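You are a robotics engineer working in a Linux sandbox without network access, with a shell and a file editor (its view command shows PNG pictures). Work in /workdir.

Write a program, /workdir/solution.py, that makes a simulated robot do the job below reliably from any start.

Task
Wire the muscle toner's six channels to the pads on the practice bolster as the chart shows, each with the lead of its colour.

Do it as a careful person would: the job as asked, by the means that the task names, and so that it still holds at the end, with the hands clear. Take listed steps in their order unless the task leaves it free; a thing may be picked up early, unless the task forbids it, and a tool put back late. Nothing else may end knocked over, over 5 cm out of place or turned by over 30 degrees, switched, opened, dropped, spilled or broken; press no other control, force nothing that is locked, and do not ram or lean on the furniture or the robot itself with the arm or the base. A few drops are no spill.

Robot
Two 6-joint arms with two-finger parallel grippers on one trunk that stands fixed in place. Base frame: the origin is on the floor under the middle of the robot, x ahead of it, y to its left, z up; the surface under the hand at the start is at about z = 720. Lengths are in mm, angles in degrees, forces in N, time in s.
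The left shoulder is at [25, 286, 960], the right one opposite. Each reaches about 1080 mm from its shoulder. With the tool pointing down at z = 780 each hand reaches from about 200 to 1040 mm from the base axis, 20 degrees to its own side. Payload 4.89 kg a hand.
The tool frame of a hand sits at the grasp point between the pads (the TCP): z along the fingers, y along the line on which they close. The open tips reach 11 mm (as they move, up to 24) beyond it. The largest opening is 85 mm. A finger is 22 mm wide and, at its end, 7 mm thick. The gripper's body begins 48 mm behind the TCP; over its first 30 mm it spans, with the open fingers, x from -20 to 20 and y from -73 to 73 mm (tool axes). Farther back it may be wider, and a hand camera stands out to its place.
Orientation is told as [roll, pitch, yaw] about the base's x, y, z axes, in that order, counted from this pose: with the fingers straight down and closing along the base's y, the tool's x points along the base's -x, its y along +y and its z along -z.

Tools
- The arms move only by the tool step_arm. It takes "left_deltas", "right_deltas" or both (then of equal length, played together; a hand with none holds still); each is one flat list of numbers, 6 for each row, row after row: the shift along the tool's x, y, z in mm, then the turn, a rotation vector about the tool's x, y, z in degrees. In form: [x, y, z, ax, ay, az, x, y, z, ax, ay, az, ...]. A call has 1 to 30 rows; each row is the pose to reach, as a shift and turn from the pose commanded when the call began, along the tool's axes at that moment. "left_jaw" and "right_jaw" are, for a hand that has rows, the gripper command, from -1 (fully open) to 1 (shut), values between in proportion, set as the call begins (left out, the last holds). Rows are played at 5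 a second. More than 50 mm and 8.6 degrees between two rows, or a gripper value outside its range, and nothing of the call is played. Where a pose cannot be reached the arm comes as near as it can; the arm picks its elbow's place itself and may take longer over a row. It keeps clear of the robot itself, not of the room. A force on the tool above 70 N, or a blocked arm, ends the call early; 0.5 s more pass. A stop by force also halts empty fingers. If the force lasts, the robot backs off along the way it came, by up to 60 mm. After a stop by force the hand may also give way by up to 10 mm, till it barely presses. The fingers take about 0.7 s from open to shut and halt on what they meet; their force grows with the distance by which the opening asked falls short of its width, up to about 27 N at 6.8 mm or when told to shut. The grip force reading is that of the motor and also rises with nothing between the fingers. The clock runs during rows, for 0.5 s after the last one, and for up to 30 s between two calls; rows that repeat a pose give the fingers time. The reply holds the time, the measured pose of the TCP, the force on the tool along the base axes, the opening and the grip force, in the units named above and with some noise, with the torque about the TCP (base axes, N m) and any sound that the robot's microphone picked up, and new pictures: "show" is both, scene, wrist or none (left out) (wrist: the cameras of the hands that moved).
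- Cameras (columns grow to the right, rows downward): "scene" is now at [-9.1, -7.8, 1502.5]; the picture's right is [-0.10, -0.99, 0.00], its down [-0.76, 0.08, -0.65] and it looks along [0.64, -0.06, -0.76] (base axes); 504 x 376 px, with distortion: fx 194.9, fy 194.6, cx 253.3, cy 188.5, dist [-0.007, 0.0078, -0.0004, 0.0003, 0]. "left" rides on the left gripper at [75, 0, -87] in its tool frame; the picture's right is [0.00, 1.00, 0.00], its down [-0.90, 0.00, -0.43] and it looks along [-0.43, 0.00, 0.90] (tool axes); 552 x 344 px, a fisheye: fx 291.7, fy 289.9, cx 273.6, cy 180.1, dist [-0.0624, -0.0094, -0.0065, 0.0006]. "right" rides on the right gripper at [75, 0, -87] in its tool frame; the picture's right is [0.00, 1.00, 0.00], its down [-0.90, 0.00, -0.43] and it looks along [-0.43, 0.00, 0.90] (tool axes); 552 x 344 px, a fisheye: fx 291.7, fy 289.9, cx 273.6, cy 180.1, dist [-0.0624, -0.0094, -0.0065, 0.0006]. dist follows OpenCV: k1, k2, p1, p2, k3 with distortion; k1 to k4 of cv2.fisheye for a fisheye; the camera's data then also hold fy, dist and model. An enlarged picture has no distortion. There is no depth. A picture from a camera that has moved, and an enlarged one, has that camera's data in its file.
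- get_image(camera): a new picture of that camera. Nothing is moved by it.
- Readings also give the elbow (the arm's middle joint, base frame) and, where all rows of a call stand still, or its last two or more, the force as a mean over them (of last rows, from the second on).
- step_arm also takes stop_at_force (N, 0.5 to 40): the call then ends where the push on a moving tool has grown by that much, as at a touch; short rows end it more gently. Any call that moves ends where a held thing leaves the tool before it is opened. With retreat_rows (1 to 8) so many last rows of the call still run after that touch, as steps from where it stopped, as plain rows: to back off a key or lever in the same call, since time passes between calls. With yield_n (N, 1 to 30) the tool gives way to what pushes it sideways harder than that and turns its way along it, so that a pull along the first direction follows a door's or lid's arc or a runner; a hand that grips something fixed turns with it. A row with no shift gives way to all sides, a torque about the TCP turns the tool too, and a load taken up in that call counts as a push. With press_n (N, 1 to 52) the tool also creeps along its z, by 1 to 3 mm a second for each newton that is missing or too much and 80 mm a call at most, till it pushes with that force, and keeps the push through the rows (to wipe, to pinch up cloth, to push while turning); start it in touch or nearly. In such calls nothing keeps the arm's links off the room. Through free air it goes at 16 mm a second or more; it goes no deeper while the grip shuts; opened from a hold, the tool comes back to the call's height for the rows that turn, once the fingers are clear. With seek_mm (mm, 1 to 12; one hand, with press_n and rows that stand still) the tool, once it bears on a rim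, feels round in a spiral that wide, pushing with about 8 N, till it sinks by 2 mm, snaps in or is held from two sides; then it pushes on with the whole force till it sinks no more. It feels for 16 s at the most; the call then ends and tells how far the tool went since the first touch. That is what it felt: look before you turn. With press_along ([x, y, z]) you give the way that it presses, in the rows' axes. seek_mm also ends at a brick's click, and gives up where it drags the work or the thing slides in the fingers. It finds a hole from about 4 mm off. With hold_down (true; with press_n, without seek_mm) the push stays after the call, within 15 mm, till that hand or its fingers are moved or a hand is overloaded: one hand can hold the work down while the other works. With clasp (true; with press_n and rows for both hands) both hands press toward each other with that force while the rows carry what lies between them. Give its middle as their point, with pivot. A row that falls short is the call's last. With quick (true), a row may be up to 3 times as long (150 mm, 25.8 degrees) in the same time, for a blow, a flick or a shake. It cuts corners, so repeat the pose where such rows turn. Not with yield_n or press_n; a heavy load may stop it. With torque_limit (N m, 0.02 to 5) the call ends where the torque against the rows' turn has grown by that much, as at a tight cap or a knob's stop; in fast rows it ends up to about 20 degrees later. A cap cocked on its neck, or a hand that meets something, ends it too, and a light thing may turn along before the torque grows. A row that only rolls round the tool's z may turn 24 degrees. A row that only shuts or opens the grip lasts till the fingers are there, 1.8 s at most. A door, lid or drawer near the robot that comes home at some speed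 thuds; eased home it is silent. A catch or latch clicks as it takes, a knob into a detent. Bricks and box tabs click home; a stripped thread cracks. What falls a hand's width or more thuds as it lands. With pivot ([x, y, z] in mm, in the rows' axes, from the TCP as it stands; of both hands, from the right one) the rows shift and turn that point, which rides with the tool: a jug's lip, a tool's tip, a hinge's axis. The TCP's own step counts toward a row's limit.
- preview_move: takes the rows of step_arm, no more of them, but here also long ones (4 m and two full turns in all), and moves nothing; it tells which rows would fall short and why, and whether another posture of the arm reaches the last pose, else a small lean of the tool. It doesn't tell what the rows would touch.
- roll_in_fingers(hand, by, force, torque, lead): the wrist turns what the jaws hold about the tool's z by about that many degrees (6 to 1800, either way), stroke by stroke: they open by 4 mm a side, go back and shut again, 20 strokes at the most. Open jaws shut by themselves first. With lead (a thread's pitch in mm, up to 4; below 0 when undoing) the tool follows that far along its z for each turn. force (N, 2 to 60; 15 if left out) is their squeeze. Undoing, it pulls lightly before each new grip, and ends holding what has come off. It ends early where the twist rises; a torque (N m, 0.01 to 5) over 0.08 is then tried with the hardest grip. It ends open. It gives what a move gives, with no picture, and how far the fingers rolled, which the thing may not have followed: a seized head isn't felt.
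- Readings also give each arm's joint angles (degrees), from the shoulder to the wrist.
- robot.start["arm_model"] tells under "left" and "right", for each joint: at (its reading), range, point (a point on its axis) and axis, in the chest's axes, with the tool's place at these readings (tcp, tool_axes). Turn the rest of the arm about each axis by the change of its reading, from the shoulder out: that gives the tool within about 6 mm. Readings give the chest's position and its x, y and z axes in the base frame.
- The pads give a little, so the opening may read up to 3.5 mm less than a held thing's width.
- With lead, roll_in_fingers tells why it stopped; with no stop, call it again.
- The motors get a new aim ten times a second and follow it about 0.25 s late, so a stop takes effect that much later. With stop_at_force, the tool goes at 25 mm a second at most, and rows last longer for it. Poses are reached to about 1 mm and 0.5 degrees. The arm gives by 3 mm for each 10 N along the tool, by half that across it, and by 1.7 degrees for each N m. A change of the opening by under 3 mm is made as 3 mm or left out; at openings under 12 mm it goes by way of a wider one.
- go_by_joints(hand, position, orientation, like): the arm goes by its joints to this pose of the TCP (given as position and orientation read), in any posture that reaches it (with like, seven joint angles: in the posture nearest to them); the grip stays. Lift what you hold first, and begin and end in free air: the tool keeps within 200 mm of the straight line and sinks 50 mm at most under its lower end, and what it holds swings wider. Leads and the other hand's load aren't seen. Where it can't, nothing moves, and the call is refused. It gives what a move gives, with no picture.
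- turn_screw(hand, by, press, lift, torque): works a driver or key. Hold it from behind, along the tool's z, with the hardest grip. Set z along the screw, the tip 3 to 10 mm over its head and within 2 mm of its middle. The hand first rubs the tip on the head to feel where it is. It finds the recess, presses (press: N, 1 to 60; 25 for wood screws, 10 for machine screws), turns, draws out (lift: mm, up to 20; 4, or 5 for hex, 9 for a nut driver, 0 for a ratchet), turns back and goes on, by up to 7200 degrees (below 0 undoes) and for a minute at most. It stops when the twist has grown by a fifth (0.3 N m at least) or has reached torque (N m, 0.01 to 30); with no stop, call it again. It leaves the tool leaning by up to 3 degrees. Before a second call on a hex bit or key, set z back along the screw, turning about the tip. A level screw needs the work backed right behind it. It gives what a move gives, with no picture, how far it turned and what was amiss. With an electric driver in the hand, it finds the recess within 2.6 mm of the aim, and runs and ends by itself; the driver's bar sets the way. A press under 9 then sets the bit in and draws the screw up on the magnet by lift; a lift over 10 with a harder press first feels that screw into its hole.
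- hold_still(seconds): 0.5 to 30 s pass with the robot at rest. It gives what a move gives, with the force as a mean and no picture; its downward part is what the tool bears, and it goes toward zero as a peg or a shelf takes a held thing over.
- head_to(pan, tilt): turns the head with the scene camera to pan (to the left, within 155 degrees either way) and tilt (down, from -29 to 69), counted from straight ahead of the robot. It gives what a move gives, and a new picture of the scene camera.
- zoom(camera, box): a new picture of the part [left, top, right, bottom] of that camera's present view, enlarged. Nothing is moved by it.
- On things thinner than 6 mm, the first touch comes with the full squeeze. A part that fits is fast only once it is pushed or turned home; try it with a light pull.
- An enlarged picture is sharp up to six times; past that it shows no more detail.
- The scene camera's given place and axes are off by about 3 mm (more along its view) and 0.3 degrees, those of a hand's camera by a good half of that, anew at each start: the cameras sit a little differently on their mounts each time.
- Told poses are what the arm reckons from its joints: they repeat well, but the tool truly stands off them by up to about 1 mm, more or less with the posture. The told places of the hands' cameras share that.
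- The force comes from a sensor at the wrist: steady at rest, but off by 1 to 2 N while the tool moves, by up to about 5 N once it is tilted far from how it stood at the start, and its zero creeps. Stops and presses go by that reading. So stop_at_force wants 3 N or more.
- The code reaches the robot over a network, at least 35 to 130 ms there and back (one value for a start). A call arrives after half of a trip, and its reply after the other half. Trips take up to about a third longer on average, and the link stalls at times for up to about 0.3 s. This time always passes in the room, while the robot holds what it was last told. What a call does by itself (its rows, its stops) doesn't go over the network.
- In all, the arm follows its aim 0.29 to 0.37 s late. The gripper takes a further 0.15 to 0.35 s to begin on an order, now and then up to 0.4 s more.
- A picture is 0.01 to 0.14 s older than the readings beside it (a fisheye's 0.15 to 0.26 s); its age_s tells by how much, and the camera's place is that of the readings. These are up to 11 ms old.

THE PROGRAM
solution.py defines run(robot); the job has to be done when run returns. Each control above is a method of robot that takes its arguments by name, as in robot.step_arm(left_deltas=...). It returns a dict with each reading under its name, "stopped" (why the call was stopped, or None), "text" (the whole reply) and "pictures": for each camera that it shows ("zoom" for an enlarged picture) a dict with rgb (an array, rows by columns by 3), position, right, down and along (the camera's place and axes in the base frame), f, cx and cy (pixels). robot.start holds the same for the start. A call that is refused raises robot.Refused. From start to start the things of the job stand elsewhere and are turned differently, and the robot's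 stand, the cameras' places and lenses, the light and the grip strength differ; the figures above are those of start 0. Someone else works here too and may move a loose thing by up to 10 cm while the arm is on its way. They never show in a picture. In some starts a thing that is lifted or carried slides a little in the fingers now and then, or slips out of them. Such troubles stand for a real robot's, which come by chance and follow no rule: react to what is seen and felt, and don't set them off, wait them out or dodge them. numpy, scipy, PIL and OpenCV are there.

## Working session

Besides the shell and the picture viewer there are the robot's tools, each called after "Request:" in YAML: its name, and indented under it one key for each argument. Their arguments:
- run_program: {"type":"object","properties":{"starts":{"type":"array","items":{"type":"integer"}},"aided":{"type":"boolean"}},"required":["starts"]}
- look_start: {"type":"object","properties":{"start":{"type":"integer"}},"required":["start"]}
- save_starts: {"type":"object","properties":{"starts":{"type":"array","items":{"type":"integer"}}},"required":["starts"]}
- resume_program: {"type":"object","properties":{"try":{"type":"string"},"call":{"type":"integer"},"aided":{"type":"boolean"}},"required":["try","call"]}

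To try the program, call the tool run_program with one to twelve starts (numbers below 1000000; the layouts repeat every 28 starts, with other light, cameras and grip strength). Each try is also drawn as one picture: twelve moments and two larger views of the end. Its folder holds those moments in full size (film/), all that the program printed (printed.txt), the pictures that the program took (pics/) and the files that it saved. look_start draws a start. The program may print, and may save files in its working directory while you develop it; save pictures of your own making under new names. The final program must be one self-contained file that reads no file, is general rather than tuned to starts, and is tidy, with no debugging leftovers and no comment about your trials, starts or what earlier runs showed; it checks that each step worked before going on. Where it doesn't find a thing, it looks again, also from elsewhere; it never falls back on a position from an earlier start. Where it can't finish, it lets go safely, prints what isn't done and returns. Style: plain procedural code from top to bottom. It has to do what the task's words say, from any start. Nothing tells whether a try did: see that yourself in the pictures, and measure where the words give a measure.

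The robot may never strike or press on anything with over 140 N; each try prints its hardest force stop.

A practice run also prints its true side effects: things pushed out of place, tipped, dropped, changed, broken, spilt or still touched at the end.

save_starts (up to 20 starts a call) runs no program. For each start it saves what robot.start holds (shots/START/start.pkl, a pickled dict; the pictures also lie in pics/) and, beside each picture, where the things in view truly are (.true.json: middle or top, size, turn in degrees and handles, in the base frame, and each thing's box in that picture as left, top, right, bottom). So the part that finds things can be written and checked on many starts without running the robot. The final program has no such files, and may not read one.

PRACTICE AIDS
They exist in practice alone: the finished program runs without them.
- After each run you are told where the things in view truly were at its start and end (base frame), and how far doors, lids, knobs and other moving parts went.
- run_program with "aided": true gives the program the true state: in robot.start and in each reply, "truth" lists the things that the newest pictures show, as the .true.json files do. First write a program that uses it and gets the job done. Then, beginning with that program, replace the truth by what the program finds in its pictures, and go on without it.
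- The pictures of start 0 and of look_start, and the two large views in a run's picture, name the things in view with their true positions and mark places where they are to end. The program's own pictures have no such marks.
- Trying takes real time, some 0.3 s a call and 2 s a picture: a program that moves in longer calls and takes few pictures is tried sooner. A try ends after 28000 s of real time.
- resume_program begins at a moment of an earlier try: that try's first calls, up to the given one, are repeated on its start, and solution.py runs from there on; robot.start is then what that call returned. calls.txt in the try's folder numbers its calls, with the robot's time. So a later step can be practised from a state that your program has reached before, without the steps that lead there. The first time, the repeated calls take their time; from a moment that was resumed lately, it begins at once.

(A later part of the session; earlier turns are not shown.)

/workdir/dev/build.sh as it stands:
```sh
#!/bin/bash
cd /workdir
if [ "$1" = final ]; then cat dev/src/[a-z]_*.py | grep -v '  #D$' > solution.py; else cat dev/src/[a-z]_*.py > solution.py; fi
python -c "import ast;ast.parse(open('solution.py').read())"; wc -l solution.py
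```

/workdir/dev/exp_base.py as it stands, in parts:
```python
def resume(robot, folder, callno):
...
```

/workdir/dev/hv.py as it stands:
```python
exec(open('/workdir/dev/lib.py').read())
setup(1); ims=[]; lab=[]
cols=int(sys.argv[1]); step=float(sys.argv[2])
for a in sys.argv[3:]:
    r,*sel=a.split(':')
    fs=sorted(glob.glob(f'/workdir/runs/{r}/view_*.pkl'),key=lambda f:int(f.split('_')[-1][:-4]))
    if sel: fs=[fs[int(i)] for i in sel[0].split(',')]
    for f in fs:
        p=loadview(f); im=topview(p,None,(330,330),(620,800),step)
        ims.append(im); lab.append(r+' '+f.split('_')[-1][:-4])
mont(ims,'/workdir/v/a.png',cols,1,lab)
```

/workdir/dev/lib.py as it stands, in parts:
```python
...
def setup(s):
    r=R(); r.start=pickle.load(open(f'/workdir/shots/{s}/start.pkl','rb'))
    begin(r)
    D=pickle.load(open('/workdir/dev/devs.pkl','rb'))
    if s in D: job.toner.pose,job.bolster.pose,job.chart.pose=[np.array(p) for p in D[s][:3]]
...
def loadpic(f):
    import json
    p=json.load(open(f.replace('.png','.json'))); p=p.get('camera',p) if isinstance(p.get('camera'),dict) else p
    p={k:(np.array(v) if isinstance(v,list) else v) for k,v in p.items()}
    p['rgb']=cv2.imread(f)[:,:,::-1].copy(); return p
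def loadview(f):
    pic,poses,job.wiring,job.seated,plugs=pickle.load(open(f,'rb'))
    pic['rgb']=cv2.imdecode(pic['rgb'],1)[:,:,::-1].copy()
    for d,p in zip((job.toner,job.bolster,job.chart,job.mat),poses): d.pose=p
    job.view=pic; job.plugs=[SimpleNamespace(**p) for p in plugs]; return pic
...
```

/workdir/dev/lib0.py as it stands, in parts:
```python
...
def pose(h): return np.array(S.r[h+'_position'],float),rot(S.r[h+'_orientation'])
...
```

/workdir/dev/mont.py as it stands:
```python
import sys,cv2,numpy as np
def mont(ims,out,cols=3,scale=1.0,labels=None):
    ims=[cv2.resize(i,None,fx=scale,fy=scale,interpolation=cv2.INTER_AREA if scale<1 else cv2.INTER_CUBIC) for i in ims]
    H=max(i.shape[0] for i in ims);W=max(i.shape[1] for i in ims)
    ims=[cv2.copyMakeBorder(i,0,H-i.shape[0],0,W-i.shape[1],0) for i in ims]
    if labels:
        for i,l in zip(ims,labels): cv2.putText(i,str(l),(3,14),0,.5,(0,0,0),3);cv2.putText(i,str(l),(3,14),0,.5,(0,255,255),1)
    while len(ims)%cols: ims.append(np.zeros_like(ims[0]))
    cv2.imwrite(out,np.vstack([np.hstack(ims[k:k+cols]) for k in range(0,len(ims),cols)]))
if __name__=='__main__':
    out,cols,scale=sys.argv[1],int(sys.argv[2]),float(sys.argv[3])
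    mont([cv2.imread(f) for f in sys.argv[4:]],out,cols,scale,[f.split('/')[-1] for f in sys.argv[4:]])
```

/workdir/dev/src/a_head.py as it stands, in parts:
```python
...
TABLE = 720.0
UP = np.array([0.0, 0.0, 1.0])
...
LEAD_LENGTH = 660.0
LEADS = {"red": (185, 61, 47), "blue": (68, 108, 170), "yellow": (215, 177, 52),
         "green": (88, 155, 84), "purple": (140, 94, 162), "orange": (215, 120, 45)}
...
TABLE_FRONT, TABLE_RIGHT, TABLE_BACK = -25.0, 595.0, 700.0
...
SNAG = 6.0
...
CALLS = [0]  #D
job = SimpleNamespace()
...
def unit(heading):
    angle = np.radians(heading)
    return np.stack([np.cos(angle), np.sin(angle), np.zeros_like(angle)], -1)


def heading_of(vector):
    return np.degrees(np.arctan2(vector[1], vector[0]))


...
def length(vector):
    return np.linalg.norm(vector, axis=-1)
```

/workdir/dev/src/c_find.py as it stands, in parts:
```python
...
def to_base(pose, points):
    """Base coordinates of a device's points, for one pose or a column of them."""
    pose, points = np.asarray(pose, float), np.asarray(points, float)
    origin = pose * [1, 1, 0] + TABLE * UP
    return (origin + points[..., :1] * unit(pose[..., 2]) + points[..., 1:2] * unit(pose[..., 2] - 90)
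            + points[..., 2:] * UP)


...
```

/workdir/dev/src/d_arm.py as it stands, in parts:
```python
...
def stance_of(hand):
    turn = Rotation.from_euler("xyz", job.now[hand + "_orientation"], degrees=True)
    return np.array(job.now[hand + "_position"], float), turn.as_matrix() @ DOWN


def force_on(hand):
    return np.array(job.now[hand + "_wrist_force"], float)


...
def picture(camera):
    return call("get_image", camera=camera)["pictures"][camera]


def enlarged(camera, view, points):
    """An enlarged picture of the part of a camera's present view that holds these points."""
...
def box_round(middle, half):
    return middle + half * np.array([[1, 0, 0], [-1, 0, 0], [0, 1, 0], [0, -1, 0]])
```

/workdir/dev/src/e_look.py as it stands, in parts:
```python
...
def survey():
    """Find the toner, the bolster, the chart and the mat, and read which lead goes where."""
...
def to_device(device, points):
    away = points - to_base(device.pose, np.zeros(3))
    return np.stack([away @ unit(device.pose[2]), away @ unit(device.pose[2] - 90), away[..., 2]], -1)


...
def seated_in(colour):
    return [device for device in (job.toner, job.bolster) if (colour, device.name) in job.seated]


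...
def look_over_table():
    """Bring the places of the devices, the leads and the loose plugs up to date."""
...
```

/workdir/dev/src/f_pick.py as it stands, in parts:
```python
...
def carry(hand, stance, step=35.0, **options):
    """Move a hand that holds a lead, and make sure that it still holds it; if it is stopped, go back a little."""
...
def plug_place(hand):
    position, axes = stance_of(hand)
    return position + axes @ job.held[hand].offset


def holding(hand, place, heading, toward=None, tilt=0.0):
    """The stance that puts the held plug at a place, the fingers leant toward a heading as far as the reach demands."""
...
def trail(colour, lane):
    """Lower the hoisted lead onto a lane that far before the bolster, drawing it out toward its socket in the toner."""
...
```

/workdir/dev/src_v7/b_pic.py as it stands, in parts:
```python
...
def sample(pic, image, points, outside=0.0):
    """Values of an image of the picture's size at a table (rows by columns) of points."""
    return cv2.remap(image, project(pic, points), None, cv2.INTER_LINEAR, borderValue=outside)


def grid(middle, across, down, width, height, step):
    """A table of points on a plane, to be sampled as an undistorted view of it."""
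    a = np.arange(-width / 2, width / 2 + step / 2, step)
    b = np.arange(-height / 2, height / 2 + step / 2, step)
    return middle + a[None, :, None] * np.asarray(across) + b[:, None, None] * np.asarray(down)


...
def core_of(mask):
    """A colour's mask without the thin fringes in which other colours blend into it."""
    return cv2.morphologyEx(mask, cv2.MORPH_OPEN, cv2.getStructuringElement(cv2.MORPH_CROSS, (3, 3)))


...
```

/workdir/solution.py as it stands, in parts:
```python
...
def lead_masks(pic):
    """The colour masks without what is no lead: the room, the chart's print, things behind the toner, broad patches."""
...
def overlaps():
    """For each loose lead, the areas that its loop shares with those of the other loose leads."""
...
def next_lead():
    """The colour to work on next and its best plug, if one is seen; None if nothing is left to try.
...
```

```bash
cd /workdir && cat > dev/replay.py <<'EOF'
# rebuild the head-camera views of a try made by the final build
exec(open('/workdir/dev/lib.py').read())
import os
setup(1)
for run in sys.argv[1:]:
    d=f'/workdir/runs/{run}'; os.chdir(d)
    L=[l.split() for l in open('calls.txt')]
    P=[int(l[0]) for l in L if l[3] in('zoom','get_image','head_to')]
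    F=[f for f in sorted(glob.glob('pics/*.png'),key=lambda f:int(f.split('/')[-1].split('_')[0])) if not f.split('/')[-1].startswith('000')]
    assert len(P)==len(F)
    kinds=[f.split('_')[1][0] for f in F]; K=[0]
    def call(tool,**a):
        p=loadpic(F[K[0]]); CALLS[0]=P[K[0]]; K[0]+=1
        return {'pictures':{'scene':p,'zoom':p}}
    def note(*a): pass
    job.wiring=None; job.seated=set(); survey()
    for i in range(K[0],len(F)):
        if ''.join(kinds[i:i+6])=='szzzzz':
            K[0]=i; job.seated={(c,n) for c in LEADS for n in('toner','bolster')}
            real=seat_shows
            def seat_shows(dv,c,real=real): return real(dv,c)-0.3
            look_over_table(); seat_shows=real
    print(run,len(job.seated),job.toner.pose.round(1),job.bolster.pose.round(1),job.chart.pose.round(1),job.mat.pose.round(1))
EOF
time python dev/replay.py 053_start24 & (cd /workdir; python dev/replay.py 053_start20); wait; ls runs/053_start24
```

```text
053_start20 12 [926.9 304.5 -44.9] [680.8  94.8 -47.2] [945.8 -52.4 -28.6] [681.2 290.2 -45.1]
053_start24 10 [914.5 276.6 -44.9] [680.   41.4 -41.4] [952.6 -99.5 -58.9] [655.7 260.7 -44.9]
calls.txt
film
film.png
pics
printed.txt
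solution.py
view_012.pkl
view_037.pkl
view_100.pkl
view_143.pkl
view_205.pkl
view_250.pkl
view_307.pkl
view_351.pkl
view_417.pkl
view_461.pkl
view_514.pkl
view_555.pkl
view_568.pkl
view_581.pkl
view_594.pkl
view_607.pkl
view_620.pkl
view_633.pkl
view_646.pkl
view_659.pkl
view_672.pkl
view_685.pkl
view_698.pkl
view_711.pkl
real	2m57.026s
user	2m46.418s
sys	0m2.636s
```

```bash
cd /workdir && cat dev/exp_base.py; cat > dev/expv.sh <<'EOF'
#!/bin/bash
# expv.sh FILE VIEWPKL CALL : experiment with the state of a saved view
cd /workdir; python - "$@" <<'P'
import sys,glob,pickle
f,v,c=sys.argv[1],sys.argv[2],int(sys.argv[3])
exec(open('dev/lib.py').read())
setup(0); loadview(v)
st=dict(toner=job.toner.pose,bolster=job.bolster.pose,chart=job.chart.pose,mat=job.mat.pose,wiring=job.wiring,seated=job.seated,arms=job.arms)
out=''.join(open(x).read() for x in sorted(glob.glob('dev/src/[a-z]_*.py')))+'\nSTATE=%r\nCALLNO=%d\n'%(pickle.dumps(st),c)+open('dev/exp_base.py').read()+open(f).read()
open('solution.py','w').write(out)
P
EOF
chmod +x dev/expv.sh; cat dev/e20.py; cat > dev/t_c24.py <<'EOF'
exec(open('/workdir/dev/lib.py').read())
setup(1)
for v in ('012','037','143'):
    p=loadview(f'/workdir/runs/053_start24/view_{v}.pkl'); job.masks=lead_masks(p); print(v); print(next_lead()[0]); print({c:{k:int(x) for k,x in o.items() if x} for c,o in overlaps().items()})
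EOF
python dev/t_c24.py
```

```text
def resume(robot, folder, callno):
    import pickle
    begin_ = dict(robot.start)
    job.robot, job.now = robot, robot.start
    job.toner, job.bolster, job.chart, job.mat = toner_model(), bolster_model(), chart_model(), mat_model()
    state = pickle.loads(STATE)
    for k, v in state.items():
        if k in ("toner", "bolster", "chart", "mat"):
            getattr(job, k).pose = v
        else:
            setattr(job, k, v)
    job.failures = dict.fromkeys(LEADS, 0); job.moved = None
    CALLS[0] = callno
    call("hold_still", seconds=0.5)
def run(robot):
    resume(robot, "", CALLNO)
    colour = job.held["left"].colour
    for mode in ("old", "pos") * 6:
        position, axes = holding_down(job.bolster, hole_of(job.bolster, colour)[1])
        travel({"right": (position + 15 * UP, axes)}, step=20, rest=2, jaws={"right": 10})
        shift("right", -28 * UP, rows=6, rest=0, stop_at_force=5)
        note("MODE", mode)
        if mode == "old":
            for push in (14, 32, 50):
                shift("right", np.zeros(3), rest=6, press_n=push, press_along=(-UP @ axes).tolist(), hold_down=True)
        else:
            for _ in range(5):
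                missing = 50 - force_on("right")[2]
                if missing < 4: break
                shift("right", -min(missing / 6, 4) * UP, rows=4, rest=2)
        shift("left", 5 * UP); note("R", force_on("right"), stance_of("right")[0])
        shift("left", -5 * UP, stop_at_force=8); note("R", force_on("right"), stance_of("right")[0])
        shift("right", 25 * UP, rows=3)
012
0#0   plug red [55.0, 262.0] 136.0 score 0.87 clutter 0.0 pieces 5.0 take [1.0, 1.0] cost 15.0 -1.02
0#0   plug red [114.0, 287.0] 132.0 score 0.62 clutter 0.05 pieces 5.0 take [1.0, 1.0] cost 15.0 2.08
0#0   plug blue [60.0, 358.0] 156.0 score 0.82 clutter 0.0 pieces 1.0 take [1.0, 1.0] cost 11.0 -0.73
0#0   plug blue [-5.0, 358.0] 156.0 score 0.81 clutter 0.0 pieces 1.0 take [1.0, 1.0] cost 11.0 -1.35
0#0   plug yellow [153.0, 215.0] 140.0 score 0.86 clutter 0.02 pieces 1.0 take [1.0, 1.0] cost 16.0 0.66
0#0   plug yellow [91.0, 194.0] 140.0 score 0.85 clutter 0.0 pieces 1.0 take [1.0, 1.0] cost 16.0 -0.65
0#0   plug green [195.0, 425.0] 140.0 score 0.91 clutter 0.0 pieces 1.0 take [0.0, 1.0] cost 1.0 3.32
0#0   plug green [248.0, 427.0] 152.0 score 0.65 clutter 0.0 pieces 1.0 take [0.0, 1.0] cost 1.0 4.89
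0#0   plug purple [77.0, 235.0] 136.0 score 0.87 clutter 0.0 pieces 2.0 take [1.0, 1.0] cost 42.0 -0.84
0#0   plug purple [136.0, 260.0] 136.0 score 0.83 clutter 0.2 pieces 2.0 take [1.0, 1.0] cost 42.0 5.89
0#0   plug orange [121.0, 327.0] 140.0 score 0.87 clutter 0.0 pieces 5.0 take [1.0, 1.0] cost 20.0 -0.34
0#0   plug orange [171.0, 352.0] 132.0 score 0.86 clutter 0.17 pieces 5.0 take [0.0, 1.0] cost 20.0 8.36
green
{'red': {'blue': 5928, 'purple': 1184}, 'blue': {'red': 5928, 'purple': 3372, 'orange': 6124}, 'yellow': {'purple': 144}, 'green': {'orange': 1036}, 'purple': {'red': 1184, 'blue': 3372, 'yellow': 144}, 'orange': {'blue': 6124, 'green': 1036}}
037
0#0   plug red [55.0, 262.0] 136.0 score 0.87 clutter 0.0 pieces 7.0 take [1.0, 1.0] cost 15.0 -1.02
0#0   plug red [114.0, 288.0] 132.0 score 0.62 clutter 0.05 pieces 7.0 take [1.0, 1.0] cost 15.0 2.07
0#0   plug blue [60.0, 359.0] 156.0 score 0.82 clutter 0.0 pieces 1.0 take [1.0, 1.0] cost 11.0 -0.75
0#0   plug blue [-4.0, 357.0] 160.0 score 0.82 clutter 0.0 pieces 1.0 take [1.0, 1.0] cost 11.0 -1.36
0#0   plug yellow [91.0, 194.0] 140.0 score 0.86 clutter 0.0 pieces 1.0 take [1.0, 1.0] cost 16.0 -0.68
0#0   plug yellow [151.0, 215.0] 136.0 score 0.86 clutter 0.0 pieces 1.0 take [1.0, 1.0] cost 16.0 0.04
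0#0   plug green [86.0, 381.0] 144.0 score 0.9 clutter 0.0 pieces 2.0 take [1.0, 1.0] cost 12.0 -0.78
0#0   plug green [238.0, 434.0] 144.0 score 0.86 clutter 0.0 pieces 2.0 take [0.0, 1.0] cost 12.0 3.95
0#0   plug purple [78.0, 235.0] 136.0 score 0.88 clutter 0.0 pieces 4.0 take [1.0, 1.0] cost 44.0 -0.85
0#0   plug purple [136.0, 260.0] 136.0 score 0.83 clutter 0.2 pieces 4.0 take [1.0, 1.0] cost 44.0 5.84
0#0   plug orange [121.0, 327.0] 140.0 score 0.87 clutter 0.0 pieces 5.0 take [1.0, 1.0] cost 20.0 -0.33
0#0   plug orange [171.0, 353.0] 132.0 score 0.86 clutter 0.3 pieces 5.0 take [0.0, 1.0] cost 20.0 12.24
blue
{'red': {'blue': 5908, 'green': 1496, 'purple': 1240}, 'blue': {'red': 5908, 'green': 440, 'purple': 3416, 'orange': 6116}, 'yellow': {'purple': 164}, 'green': {'red': 1496, 'blue': 440, 'purple': 636, 'orange': 6456}, 'purple': {'red': 1240, 'blue': 3416, 'yellow': 164, 'green': 636}, 'orange': {'blue': 6116, 'green': 6456}}
143
0#0   plug red [56.0, 262.0] 136.0 score 0.86 clutter 0.0 pieces 5.0 take [1.0, 1.0] cost 15.0 -1.0
0#0   plug red [115.0, 287.0] 132.0 score 0.62 clutter 0.05 pieces 5.0 take [1.0, 1.0] cost 15.0 2.08
0#0   plug blue [60.0, 360.0] 152.0 score 0.83 clutter 0.0 pieces 1.0 take [1.0, 1.0] cost 11.0 -0.79
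0#0   plug blue [-5.0, 357.0] 160.0 score 0.82 clutter 0.0 pieces 1.0 take [1.0, 1.0] cost 11.0 -1.38
0#0   plug yellow [92.0, 194.0] 140.0 score 0.86 clutter 0.0 pieces 1.0 take [1.0, 1.0] cost 16.0 -0.69
0#0   plug yellow [152.0, 215.0] 140.0 score 0.85 clutter 0.02 pieces 1.0 take [1.0, 1.0] cost 16.0 0.52
0#0   plug purple [80.0, 235.0] 132.0 score 0.86 clutter 0.0 pieces 2.0 take [1.0, 1.0] cost 42.0 -0.77
0#0   plug purple [137.0, 260.0] 136.0 score 0.83 clutter 0.2 pieces 2.0 take [1.0, 1.0] cost 42.0 5.95
0#0   plug orange [122.0, 336.0] 140.0 score 0.85 clutter 0.03 pieces 3.0 take [1.0, 1.0] cost 8.0 0.56
orange
{'red': {'blue': 5888, 'purple': 1220}, 'blue': {'red': 5888, 'purple': 3300, 'orange': 5296}, 'yellow': {'purple': 168}, 'green': {}, 'purple': {'red': 1220, 'blue': 3300, 'yellow': 168}, 'orange': {'blue': 5296}}
```

```bash
cd /workdir && cat > dev/e21.py <<'EOF'
def snap():
    v = picture("scene")
    enlarged("scene", v, np.vstack([box_round(to_base(job.mat.pose, (300, 450, z)), 260) for z in (0, 300)]))
def run(robot):
    resume(robot, "", CALLNO)
    job.snapped = False
    p, ax = stance_of("left")
    job.held = {"left": SimpleNamespace(colour="orange", heading=heading_of(-ax[:, 0]), offset=np.array([-5., 0, 19]), thickness=10), "right": None}
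    note("R", stance_of("right")[0], force_on("right"), "L", p)
    snap(); picture("right")
    heading = job.held["left"].heading
    here = plug_place("left") * (1, 1, 0) + TABLE * UP
    here += max(to_device(job.mat, here)[1] - TABLE_RIGHT + 150, 0) * unit(job.mat.pose[2] + 90)
    away = (here - job.now["right_elbow"] - (0, 135, 0)) * (1, 1, 0)
    here += max(255 / length(away) - 1, 0) * away
    for height, turned in ((120, heading), (230, heading), (340, heading), (450, heading), (LEAD_LENGTH + 10, job.toner.pose[2] + 90)):
        carry("left", holding("left", here + height * UP, turned), rest=0, stop_at_force=SNAG)
        snap(); picture("right"); note("R", stance_of("right")[0], force_on("right"))
    global shot
    shot = lambda tag: (snap(), picture("right"))
    trail("orange", 72)
    snap()
EOF
dev/expv.sh dev/e21.py runs/053_start24/view_143.pkl 160
```

```text
(no output)
```

Request:
resume_program:
  try: "053_start24"
  call: 160

```text
start 24: the program crashed; ended at 358 s after 1 calls; force stops 0; side effects: toner orange lead a is still touched; toner blue lead is still touched; picture: runs/054_start24/film.png
truly, at the start (base frame, mm): red toner lead middle [675.0, -347.0, 722.0]; red toner plug middle [543.0, -196.0, 726.0], turned 44.0 degrees; red toner plug middle [569.0, -253.0, 726.0], turned 44.0 degrees; blue toner lead middle [605.0, -317.0, 726.0]; blue toner plug middle [433.0, -228.0, 726.0], turned 67.0 degrees; blue toner plug middle [480.0, -271.0, 726.0], turned 67.0 degrees; yellow toner lead middle [751.0, -316.0, 722.0]; yellow toner plug middle [614.0, -168.0, 726.0], turned 49.0 degrees; yellow toner plug middle [644.0, -223.0, 726.0], turned 49.0 degrees; green toner lead middle [707.0, -507.0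, 727.0]; green toner plug middle [538.0, -409.0, 728.0], turned 46.0 degrees; green toner plug middle [578.0, -446.0, 726.0], turned 64.0 degrees; purple toner lead middle [712.0, -339.0, 722.0]; purple toner plug middle [576.0, -190.0, 726.0], turned 45.0 degrees; purple toner plug middle [604.0, -247.0, 726.0], turned 45.0 degrees; orange toner lead middle [678.0, -437.0, 723.0]
truly, at the end (base frame, mm): red toner lead middle [675.0, -347.0, 722.0]; red toner plug middle [543.0, -196.0, 726.0], turned 44.0 degrees; red toner plug middle [569.0, -254.0, 726.0], turned 44.0 degrees; blue toner lead middle [604.0, -318.0, 729.0]; blue toner plug middle [433.0, -228.0, 726.0], turned 67.0 degrees; blue toner plug middle [481.0, -272.0, 726.0], turned 65.0 degrees; yellow toner lead middle [751.0, -316.0, 722.0]; yellow toner plug middle [614.0, -168.0, 726.0], turned 49.0 degrees; yellow toner plug middle [644.0, -223.0, 726.0], turned 49.0 degrees; green toner lead middle [710.0, 207.0, 735.0]; green toner plug middle [880.0, 263.0, 756.0], turned -135.0 degrees; green toner plug middle [709.0, 97.0, 776.0], turned -131.0 degrees; purple toner lead middle [712.0, -339.0, 722.0]; purple toner plug middle [576.0, -190.0, 726.0], turned 45.0 degrees; purple toner plug middle [604.0, -247.0, 726.0], turned 45.0 degrees; orange toner lead middle [592.0, -457.0, 663.0]
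Traceback (most recent call last):
  File "solution.py", line 1542, in run
    resume(robot, "", CALLNO)
    ~~~~~~^^^^^^^^^^^^^^^^^^^
  File "solution.py", line 1537, in resume
    call("hold_still", seconds=0.5)
    ~~~~^^^^^^^^^^^^^^^^^^^^^^^^^^^
  File "solution.py", line 413, in call
    job.snapped = job.snapped or "snap" in "".join(line for line in reply["text"].splitlines() if line.startswith("heard"))
                  ^^^^^^^^^^^
AttributeError: 'types.SimpleNamespace' object has no attribute 'snapped'
```

```bash
cd /workdir && sed -i 's/job.failures = dict.fromkeys(LEADS, 0); job.moved = None/job.failures = dict.fromkeys(LEADS, 0); job.moved = None; job.snapped = getattr(job, "snapped", False); job.held = getattr(job, "held", dict.fromkeys(HANDS))/' dev/exp_base.py && dev/expv.sh dev/e21.py runs/053_start24/view_143.pkl 160
```

```text
(no output)
```

Request:
resume_program:
  try: "053_start24"
  call: 160

```text
start 24: the program crashed; ended at 390 s after 25 calls; force stops 0; side effects: toner orange lead a is still touched; toner blue lead is still touched; picture: runs/055_start24/film.png
truly, at the start (base frame, mm): red toner lead middle [675.0, -347.0, 722.0]; red toner plug middle [543.0, -196.0, 726.0], turned 44.0 degrees; red toner plug middle [569.0, -253.0, 726.0], turned 44.0 degrees; blue toner lead middle [605.0, -317.0, 726.0]; blue toner plug middle [433.0, -228.0, 726.0], turned 67.0 degrees; blue toner plug middle [480.0, -271.0, 726.0], turned 67.0 degrees; yellow toner lead middle [751.0, -316.0, 722.0]; yellow toner plug middle [614.0, -168.0, 726.0], turned 49.0 degrees; yellow toner plug middle [644.0, -223.0, 726.0], turned 49.0 degrees; green toner lead middle [707.0, -507.0, 727.0]; green toner plug middle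 [538.0, -409.0, 728.0], turned 46.0 degrees; green toner plug middle [578.0, -446.0, 726.0], turned 64.0 degrees; purple toner lead middle [712.0, -339.0, 722.0]; purple toner plug middle [576.0, -190.0, 726.0], turned 45.0 degrees; purple toner plug middle [604.0, -247.0, 726.0], turned 45.0 degrees; orange toner lead middle [678.0, -437.0, 723.0]
truly, at the end (base frame, mm): red toner lead middle [675.0, -347.0, 723.0]; red toner plug middle [543.0, -195.0, 726.0], turned 44.0 degrees; red toner plug middle [569.0, -254.0, 726.0], turned 44.0 degrees; blue toner lead middle [602.0, -349.0, 726.0]; blue toner plug middle [433.0, -228.0, 726.0], turned 67.0 degrees; blue toner plug middle [484.0, -472.0, 662.0], turned 138.0 degrees; yellow toner lead middle [751.0, -316.0, 722.0]; yellow toner plug middle [614.0, -168.0, 726.0], turned 49.0 degrees; yellow toner plug middle [644.0, -223.0, 726.0], turned 49.0 degrees; green toner lead middle [710.0, 207.0, 735.0]; green toner plug middle [709.0, 97.0, 776.0], turned -131.0 degrees; purple toner lead middle [712.0, -339.0, 722.0]; purple toner plug middle [576.0, -190.0, 726.0], turned 45.0 degrees; purple toner plug middle [604.0, -247.0, 726.0], turned 45.0 degrees; orange toner lead middle [541.0, -262.0, 1110.0]; orange toner plug middle [576.0, -223.0, 1389.0], turned 127.0 degrees
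Traceback (most recent call last):
  File "solution.py", line 1558, in run
    trail("orange", 72)
    ~~~~~^^^^^^^^^^^^^^
  File "solution.py", line 984, in trail
    spot = clear_spot(to_base(job.bolster.pose, (-lane, min(far, 370), 0)), colour)
  File "solution.py", line 767, in clear_spot
    others = sample(job.view, sum(mask for name, mask in job.masks.items() if name != colour), points)
                    ^^^^^^^^
AttributeError: 'types.SimpleNamespace' object has no attribute 'view'
```

```bash
cd /workdir && dev/build.sh final; cut -c1-160 runs/055_start24/log.txt; P=runs/055_start24/pics; python dev/mont.py v/a.png 3 1.0 $(ls $P/*_zoom.png)
```

```text
1461 solution.py
358#161 R [706.4, -392.4, 749.1] [-1.6, 0.4, 11.1] L [553.5, -240.1, 795.4]
362#165   move left [572.0, -233.0, 859.0] off [-0.2, 0.0, 0.0] [0.0, 0.0, 146.0] F [-0.8, -0.6, -1.1] w 12.1 j7 -171.9 
362#168 R [706.3, -392.2, 749.0] [-3.5, 0.4, 11.7]
368#169   move left [572.0, -233.0, 969.0] off [-0.3, 0.2, -0.4] [0.0, 0.0, 146.0] F [-0.9, -0.5, -1.2] w 12.1 j7 -171.9 
368#172 R [706.3, -392.3, 748.9] [-3.8, 0.1, 11.9]
373#173   move left [571.0, -231.0, 1079.0] off [0.5, -1.4, 0.7] [1.0, 4.0, 146.0] F [-0.7, -0.1, -1.3] w 12.1 j7 -172.1 
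373#176 R [706.1, -392.2, 748.9] [-4.0, 0.3, 11.8]
379#177   move left [569.0, -229.0, 1190.0] off [-0.6, 1.2, -0.2] [5.0, 14.0, 146.0] F [-0.8, -0.2, -1.0] w 12.1 j7 -172.1 
379#180 R [706.0, -391.5, 748.8] [-4.4, 1.0, 11.4]
390#182   move left [557.0, -224.0, 1405.0] off [-0.3, -0.0, -0.3] [-40.0, 4.0, 43.0] F [-2.1, -1.0, -1.2] w 12.4 j7 88.1 
390#185 R [706.0, -391.5, 748.6] [-4.2, 1.6, 11.1]
```

View /workdir/v/a.png

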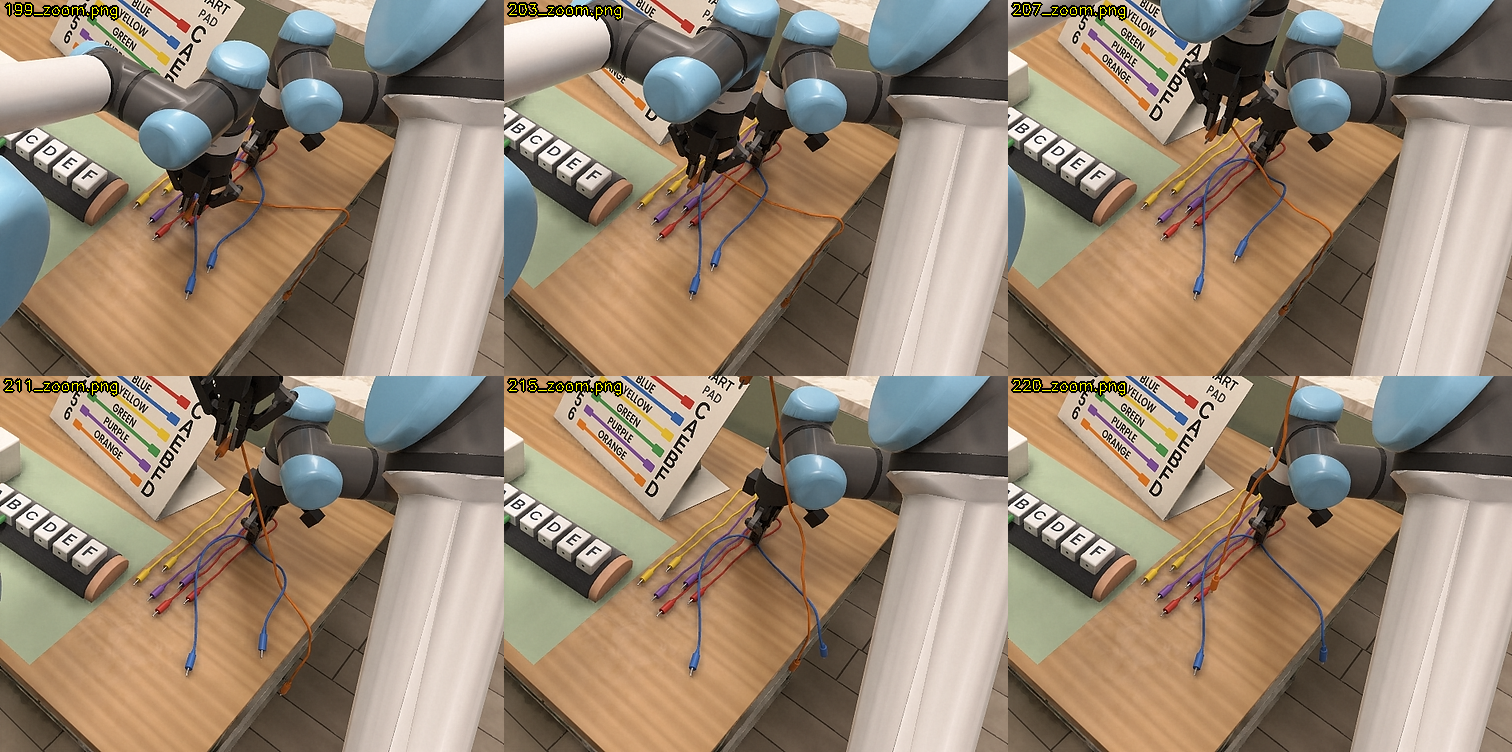

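```bash
cd /workdir && cat > dev/t_edge.py <<'EOF'
exec(open('/workdir/dev/lib.py').read())
setup(1)
R=[r for p in sys.argv[1:] for r in sorted(glob.glob(f'/workdir/runs/{p}_start*'))]
for r in R:
    fs=sorted(glob.glob(r+'/view_*.pkl'),key=lambda f:int(f.split('_')[-1][:-4])); o=[]
    for i,f in enumerate(fs):
        p=loadview(f)
        if len(job.seated)>=10: break
        if i and len(job.seated)%2==0: continue
        M=lead_masks(p); h=job.mat.pose[2]
        G=grid(to_base(job.mat.pose,(350,450,2)),unit(h-90),unit(h),400,800,2.0); Y=to_device(job.mat,G)[...,1]
        best=max((np.sort(np.r_[Y[sample(p,core_of(M[c]),G)>0.6],[0]*4])[-4],c) for c in LEADS if not seated_in(c))
        o.append('%d:%s%d'%(i,best[1][0],595-best[0]))
    print(r[-11:],*o,flush=True)
EOF
python dev/t_edge.py 048 049 > /tmp/a.txt & python dev/t_edge.py 051 052 053 > /tmp/b.txt; wait; cat /tmp/a.txt /tmp/b.txt
```

```text
048_start28 0:r-1 1:r1 4:g5 6:g3 8:g5 10:g5
048_start35 0:g0 1:b72 3:b74 5:o82 7:p196 11:p162
048_start38 0:g23 1:b74 3:o113 5:o113 7:o113 9:o113
048_start44 0:o-55 1:o-55 3:b-47 5:y-25 7:p190 9:p184
048_start45 0:g-54 1:b69 3:b69 5:b69 7:p199 9:p199
048_start47 0:g44 2:b81 4:o105 6:r153 9:p189 11:p189
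049_start29 0:b-19 1:g47 3:o133 5:o129 7:o129 9:o202
049_start31 0:b55 3:g41 8:g17 12:r111 15:y158 17:y-10
049_start32 0:b-55 1:b-55 3:g36 5:o204 7:p212 10:y130
049_start33 0:g7 1:b83 3:b83 5:o59 7:p207 9:p207
049_start34 0:g25 1:b77 3:o120 5:o120 7:p187 9:p187
049_start36 0:g59 1:b84 3:o107 5:o107 7:o107 9:o107
049_start37 0:g28 1:b82 3:r106 5:o126 7:o126 9:p186
051_start30 0:g24 1:b88 3:o108 5:o110 7:o108 9:p172
051_start39 0:g35 1:g35 3:r162 5:o177 7:p130 9:p130
051_start40 0:g53 1:b103 3:b103 5:o88 7:p215 9:p215
051_start41 0:g13 1:b65 3:b65 5:b65 7:p199 9:p199
051_start42 0:g19 1:b77 3:o133 5:o134 7:p207 9:p207
051_start43 0:g49 1:g51 3:o114 5:r165 7:p127 9:p127
051_start59 0:b55 1:b57 6:b-26 10:o83 11:o83 13:p213 15:y251
052_start46 0:o-29 1:o-29 3:g41 5:b-55 7:p192 9:p183
052_start58 0:g24 1:b88 3:o116 5:o116 7:o116 9:p174
052_start68 0:g53 1:b103 3:o87 5:o89 7:p215 9:p215
052_start69 0:g9 1:b62 3:b62 5:b62 7:p198 9:p198
052_start70 0:g21 1:b81 3:o134 5:o134 7:p206 9:p206
052_start87 0:b55 1:b55 4:o125 7:o115 11:o97 13:o101
053_start20 0:o7 1:o3 4:o5 9:r169 11:p201 13:p201
053_start21
053_start22
053_start23
053_start24 0:g38 2:o-29 4:r160 6:p198 8:p198 10:b595
```

```bash
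cd /workdir && sed -i 's/(330,330),(620,800)/(330,400),(560,800)/' dev/hv.py && python dev/hv.py 6 1.9 048_start44:0,1,3,5 048_start45:0 049_start29:0 049_start32:0,1 052_start46:0,3,5 051_start59:6 048_start28:0,4 053_start20:0,4 049_start31:8,17
```

```text
(no output)
```

View /workdir/v/a.png

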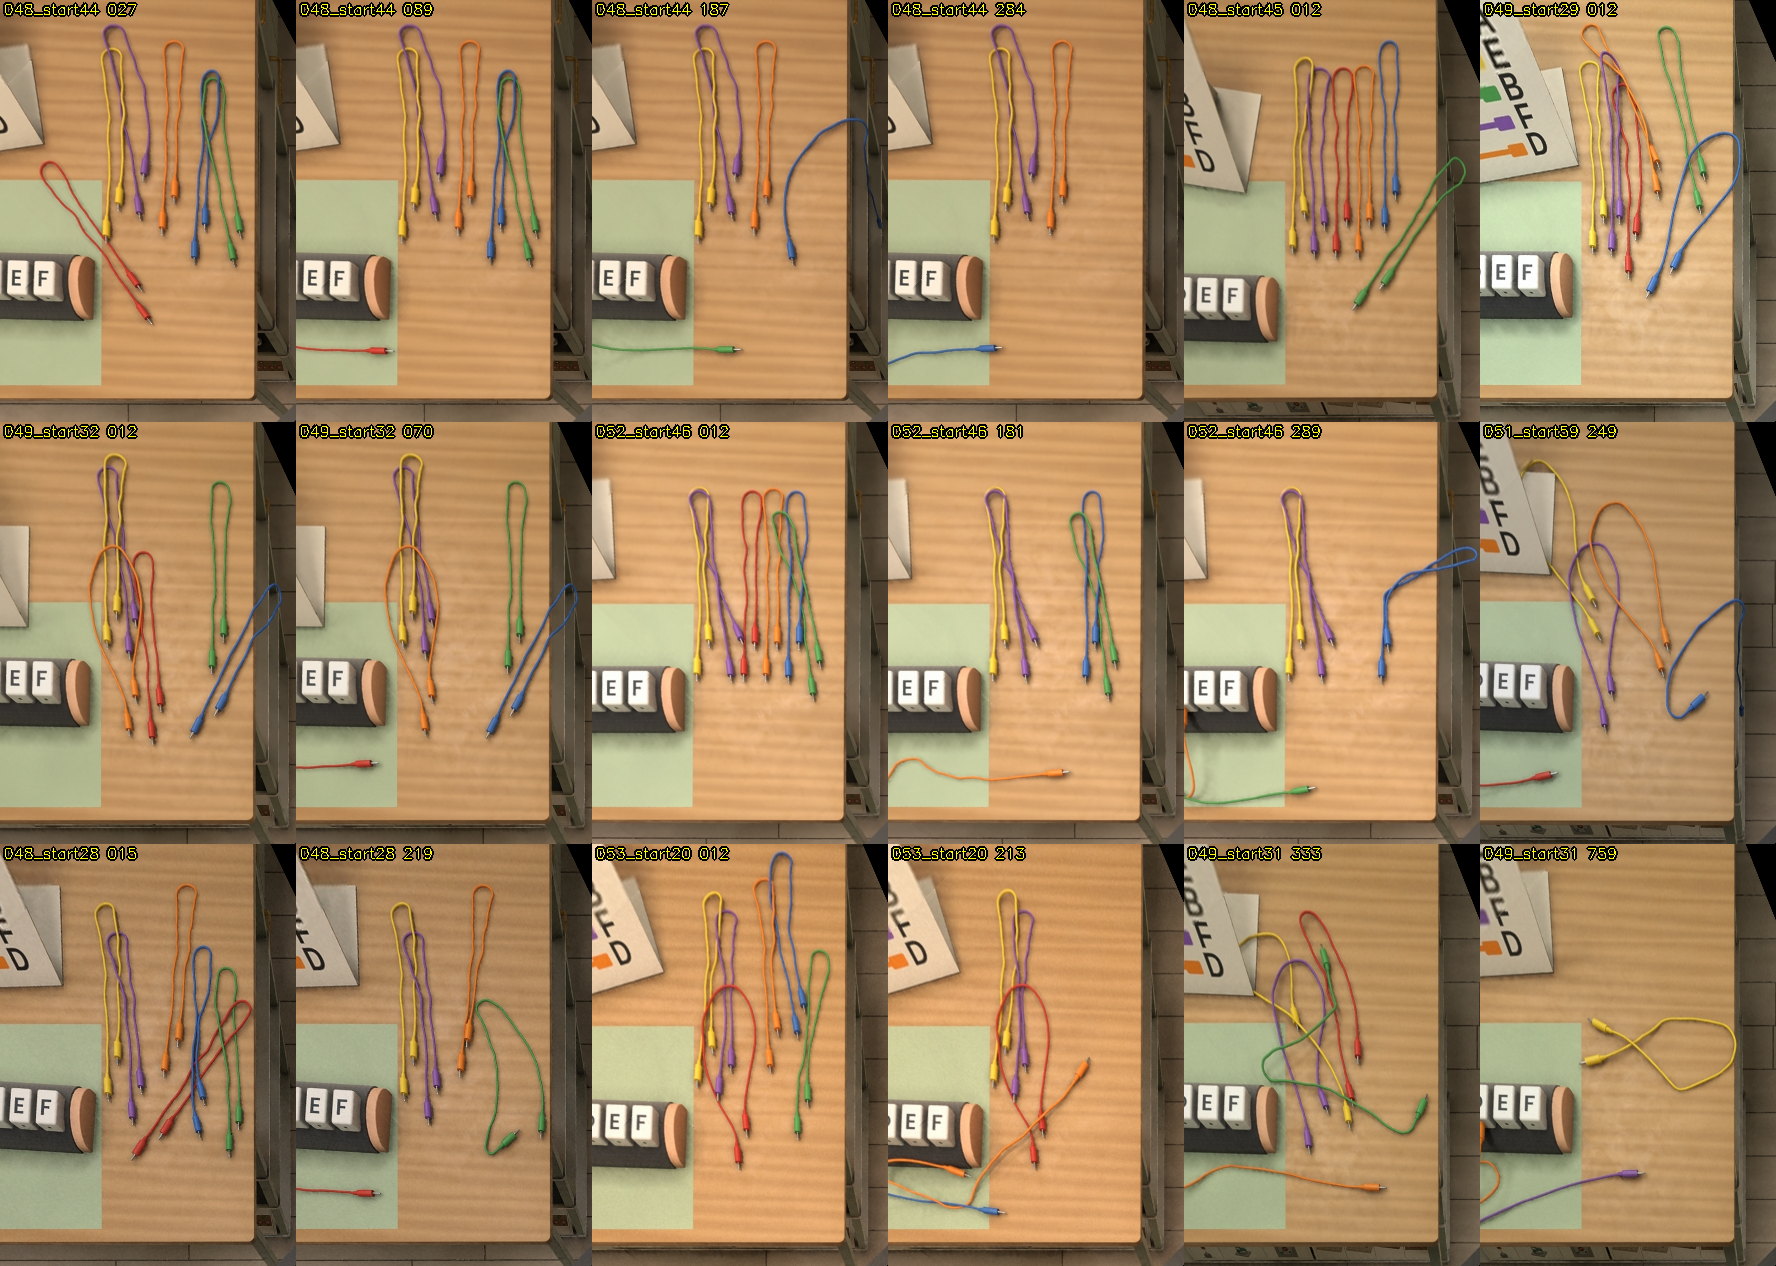

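```bash
cd /workdir && for r in 048_start44 052_start46 051_start59 048_start28 049_start31; do echo $r; grep "PIN \|PICK\| lay \|TROUBLE" runs/$r/log.txt | cut -c1-90 | head -32; done
```

```text
048_start44
77#36 PICK left red along -5.0 raised 0.4 width 12.4 offset [-4.9, 0.0, 19.5]
78#37 PIN yellow yellow:48 [491.5, 168.7, 6.0]
86#40 PIN at [-4.0, -19.0, 0.0]
120#47 lay red spot [-71.5, 282.9, 0.0]
231#98 PICK left red along -5.0 raised 0.3 width 12.4 offset [-5.2, -0.0, 19.3]
308#139 PICK left green along -5.0 raised 0.5 width 12.0 offset [-5.4, 0.0, 19.1]
310#140 PIN blue blue:4168 [274.3, 355.5, 6.0]
318#143 PIN at [5.0, -5.5, 0.0]
354#150 lay green spot [-71.0, 370.7, 0.0]
456#196 PICK left green along -5.0 raised 0.4 width 12.0 offset [-5.3, -0.0, 19.2]
541#240 PICK left blue along -5.0 raised 0.6 width 12.4 offset [-5.6, -0.0, 18.7]
543#241 PIN red None
572#245 lay blue spot [-72.0, 325.0, 0.0]
667#293 PICK left blue along -5.0 raised 0.5 width 12.4 offset [-5.2, -0.0, 18.7]
751#337 PICK left orange along -5.0 raised 0.5 width 12.4 offset [-5.2, 0.0, 18.8]
753#338 PIN red None
781#341 lay orange spot [-72.4, 369.4, 0.0]
879#389 PICK left orange along -5.0 raised 0.4 width 12.4 offset [-4.6, 0.0, 19.0]
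1007#447 PICK left yellow along -5.0 raised 0.3 width 12.4 offset [-4.9, -0.0, 19.2]
1009#448 PIN purple purple:2692 [543.5, 180.3, 6.0]
1015#450 PIN at [-5.5, -8.5, 0.0]
1049#456 lay yellow spot [-72.5, 367.8, 0.0]
1156#508 PICK left yellow along -5.0 raised 0.3 width 12.4 offset [-5.3, -0.0, 19.1]
1237#553 PICK left purple along -5.0 raised 0.4 width 12.4 offset [-5.9, -0.0, 19.0]
1239#554 PIN red None
1267#558 lay purple spot [-72.7, 369.2, 0.0]
1374#610 PICK left purple along -5.0 raised 0.4 width 12.4 offset [-4.6, 0.0, 19.7]
052_start46
41#21 PICK left red along -5.0 raised 3.1 width 12.4 offset [-5.1, -0.0, 21.1]
43#22 PIN orange purple:152 orange:256 [442.4, 332.5, 6.0]
51#25 PIN at [13.0, -5.0, 0.0]
84#31 lay red spot [-71.0, 248.2, 0.0]
196#85 PICK left red along -5.0 raised 0.7 width 12.0 offset [-5.5, -0.0, 19.2]
272#127 PICK left orange along -5.0 raised 1.0 width 12.4 offset [-4.9, 0.0, 19.0]
274#128 PIN green green:1488 [363.7, 364.7, 6.0]
282#131 PIN at [7.0, -5.0, 0.0]
315#137 lay orange spot [-72.3, 370.1, 0.0]
420#190 PICK left orange along -5.0 raised 1.0 width 12.4 offset [-5.4, -0.0, 18.9]
505#235 PICK left green along -5.0 raised 1.1 width 12.0 offset [-4.8, -0.0, 18.9]
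507#236 PIN blue blue:4112 [238.6, 355.5, 6.0]
515#239 PIN at [4.0, -2.0, 0.0]
550#246 lay green spot [-72.6, 370.4, 0.0]
652#298 PICK left green along -5.0 raised 0.8 width 12.0 offset [-5.0, -0.0, 19.1]
742#342 PICK left blue along -5.0 raised 0.9 width 12.0 offset [-5.4, 0.0, 19.2]
744#343 PIN red None
772#346 lay blue spot [-72.6, 290.5, 0.0]
872#397 PICK left blue along -5.0 raised 0.8 width 12.4 offset [-4.8, -0.0, 19.1]
960#439 PICK left yellow along -5.0 raised 0.9 width 12.4 offset [-5.9, 0.0, 19.3]
962#440 PIN purple purple:2100 [434.4, 169.4, 6.0]
970#443 PIN at None
997#446 lay yellow spot [-72.2, 334.6, 0.0]
1101#499 PICK left yellow along -5.0 raised 0.8 width 12.4 offset [-4.6, -0.0, 19.7]
1184#543 PICK left purple along -5.0 raised 0.9 width 12.0 offset [-4.9, -0.0, 20.1]
1186#544 PIN red None
1215#548 lay purple spot [-72.6, 370.4, 0.0]
1312#598 PICK left purple along -5.0 raised 0.8 width 12.0 offset [-5.1, -0.0, 19.1]
051_start59
47#21 PICK left green along -5.0 raised 0.7 width 12.4 offset [-5.4, -0.0, 19.0]
49#22 PIN blue blue:2168 [398.3, 281.4, 6.0]
57#25 PIN at [44.5, -32.0, 0.0]
94#32 lay green spot [-72.6, 369.3, 0.0]
197#82 PICK left green along -5.0 raised 0.9 width 12.0 offset [-4.7, 0.0, 18.8]
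280#125 PICK right blue along -5.0 raised 0.6 width 12.4 offset [-5.4, -0.0, 19.0]
322#148 PICK left blue along -5.0 raised 0.5 width 12.0 offset [-4.9, -0.0, 19.4]
324#149 PIN orange orange:1532 [427.0, 204.4, 6.0]
331#151 TROUBLE work_on a hand was held up on its way
386#177 PICK right red along -11.0 raised 3.9 width 12.4 offset [-11.0, 0.0, 20.7]
437#201 PICK left red along -5.0 raised 0.9 width 12.0 offset [-5.5, -0.0, 19.0]
438#202 PIN orange purple:184 orange:15012 [334.6, 184.8, 6.0]
448#205 PIN at [5.5, -2.0, 0.0]
485#212 lay red spot [-72.5, 253.5, 0.0]
592#258 PICK left red along -5.0 raised 0.6 width 12.4 offset [-5.2, 0.0, 19.6]
667#300 PICK left orange along -5.0 raised 0.7 width 12.4 offset [-5.0, 0.0, 19.1]
669#301 PIN purple purple:4176 [323.6, 159.2, 6.0]
673#302 TROUBLE work_on a hand was held up on its way
719#327 PICK left blue along 0.0 raised 0.6 width 6.5 offset [0.4, -0.0, 19.2]
770#349 PICK left blue along -5.0 raised 0.7 width 12.0 offset [-5.4, 0.0, 18.9]
772#350 PIN purple purple:168 [340.3, 186.1, 6.0]
780#353 PIN at [-0.5, -0.5, 0.0]
815#360 lay blue spot [-71.1, 297.2, 0.0]
921#413 PICK left blue along 1.0 raised 4.5 width 12.0 offset [1.1, -0.0, 21.3]
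945#421 TROUBLE work_on the blue plug is not seen in the fingers
994#446 PICK left blue along -5.0 raised 0.6 width 12.0 offset [-4.1, 0.0, 19.0]
1077#487 PICK left orange along -5.0 raised 0.5 width 12.0 offset [-4.9, -0.0, 19.3]
1080#488 PIN purple yellow:1524 purple:3512 [341.7, 192.8, 6.0]
1088#491 PIN at [-2.0, -0.5, 0.0]
1122#497 lay orange spot [-71.7, 369.7, 0.0]
1224#548 PICK left orange along -5.0 raised 0.6 width 12.0 offset [-5.0, 0.0, 19.7]
1313#595 PICK left purple along -5.0 raised 0.6 width 12.4 offset [-5.4, -0.0, 19.2]
048_start28
52#24 PICK left blue along -5.0 raised 0.1 width 12.0 offset [-4.8, 0.0, 19.7]
54#25 PIN red red:1072 [289.6, 429.9, 6.0]
62#28 PIN at [-4.0, -2.5, 0.0]
97#35 lay blue spot [-72.6, 296.4, 0.0]
217#89 PICK left blue along -5.0 raised 0.3 width 12.5 offset [-5.4, -0.0, 18.9]
310#132 PICK left green along -5.0 raised 0.2 width 12.5 offset [-5.4, -0.0, 19.9]
312#133 PIN red red:1816 [287.0, 435.5, 6.0]
320#136 PIN at [-2.5, 2.0, 0.0]
331#141 TROUBLE work_on the right hand could not keep its push
386#169 PICK left red along -5.0 raised 0.2 width 12.0 offset [-4.7, 0.0, 19.7]
388#170 PIN green green:3612 [282.5, 333.3, 6.0]
396#173 PIN at [-4.0, -8.5, 0.0]
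430#179 lay red spot [-72.2, 252.2, 0.0]
538#228 PICK left red along -5.0 raised 0.1 width 12.0 offset [-4.7, 0.0, 19.0]
626#272 PICK left orange along -5.0 raised 0.2 width 12.0 offset [-4.7, 0.0, 19.2]
628#273 PIN green green:36 None
656#276 lay orange spot [-72.0, 370.5, 0.0]
758#325 PICK left orange along -5.0 raised 0.3 width 12.0 offset [-5.4, 0.0, 19.1]
844#367 PICK left yellow along -5.0 raised 0.1 width 12.0 offset [-4.6, 0.0, 19.3]
846#368 PIN purple purple:2396 [309.3, 213.2, 6.0]
854#371 PIN at [-4.0, -7.0, 0.0]
887#377 lay yellow spot [-72.3, 338.7, 0.0]
995#429 PICK left yellow along -5.0 raised 0.3 width 12.0 offset [-4.9, -0.0, 19.0]
1076#474 PICK left purple along -5.0 raised 0.1 width 12.5 offset [-5.4, 0.0, 19.8]
1078#475 PIN red None
1106#478 lay purple spot [-72.5, 370.7, 0.0]
1212#530 PICK left purple along -5.0 raised 0.3 width 12.0 offset [-5.1, -0.0, 18.8]
1289#569 PICK left green along -5.0 raised 0.4 width 12.5 offset [-4.5, -0.0, 18.9]
1291#570 PIN red None
1320#573 lay green spot [-72.6, 370.7, 0.0]
1422#623 PICK left green along -5.0 raised 0.2 width 12.5 offset [-5.2, -0.0, 19.1]
049_start31
39#21 PICK left green along -5.0 raised -0.8 width 12.0 offset [-5.3, -0.0, 19.1]
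41#22 PIN blue blue:2100 [481.8, 252.1, 6.0]
49#25 PIN at [36.5, 9.5, 0.0]
67#30 TROUBLE work_on the left hand was held up on its way
120#58 PICK right blue along -5.0 raised 0.1 width 12.0 offset [-5.1, -0.0, 19.1]
164#81 PICK left blue along -5.0 raised -0.9 width 12.0 offset [-5.4, -0.0, 19.3]
166#82 PIN green green:3496 [209.3, 143.0, 6.0]
174#85 PIN at [-8.5, 23.0, 0.0]
208#92 lay blue spot [-72.6, 297.1, 0.0]
315#146 PICK left blue along -5.0 raised -0.5 width 12.3 offset [-4.5, 0.0, 18.9]
401#191 PICK right red along -11.0 raised 0.2 width 12.3 offset [-11.2, 0.0, 18.9]
448#215 PICK left green along -5.0 raised -0.7 width 12.0 offset [-5.6, -0.0, 18.7]
451#216 PIN purple red:1660 yellow:820 purple:6856 orange:1040 [334.3, 169.3, 6.0]
459#219 PIN at [-4.0, 12.5, 0.0]
479#224 TROUBLE work_on the left hand was held up on its way
541#252 PICK right yellow along -5.0 raised 0.3 width 12.3 offset [-4.6, 0.0, 18.9]
592#276 PICK left orange along -5.0 raised -1.0 width 12.3 offset [-4.6, -0.0, 19.3]
594#277 PIN red red:13532 green:1096 purple:3480 [379.7, 210.6, 6.0]
602#280 PIN at [-5.5, 11.0, 0.0]
636#287 lay orange spot [-71.5, 369.3, 0.0]
741#342 PICK left orange along -5.0 raised -0.6 width 12.0 offset [-5.2, -0.0, 19.0]
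833#389 PICK right red along -5.0 raised 0.1 width 12.0 offset [-4.5, 0.0, 18.9]
883#413 PICK left green along 0.0 raised -0.9 width 3.2 offset [0.4, 0.0, 19.1]
931#435 PICK left green along -5.0 raised -0.2 width 12.0 offset [-5.2, -0.0, 18.9]
933#436 PIN purple red:4976 yellow:412 purple:5004 [351.2, 182.7, 6.0]
940#439 PIN at [-7.0, 9.5, 0.0]
973#445 lay green spot [-71.9, 369.6, 0.0]
1091#505 PICK left green along -5.0 raised -0.7 width 12.0 offset [-4.8, -0.0, 19.3]
1174#550 PICK left red along 0.0 raised 2.4 width 12.0 offset [0.4, -0.0, 19.2]
1226#572 PICK left red along -5.0 raised -0.6 width 12.0 offset [-5.0, -0.0, 18.8]
1228#573 PIN purple yellow:252 purple:4048 [352.6, 191.3, 6.0]
1236#576 PIN at [-11.5, 8.0, 0.0]
```

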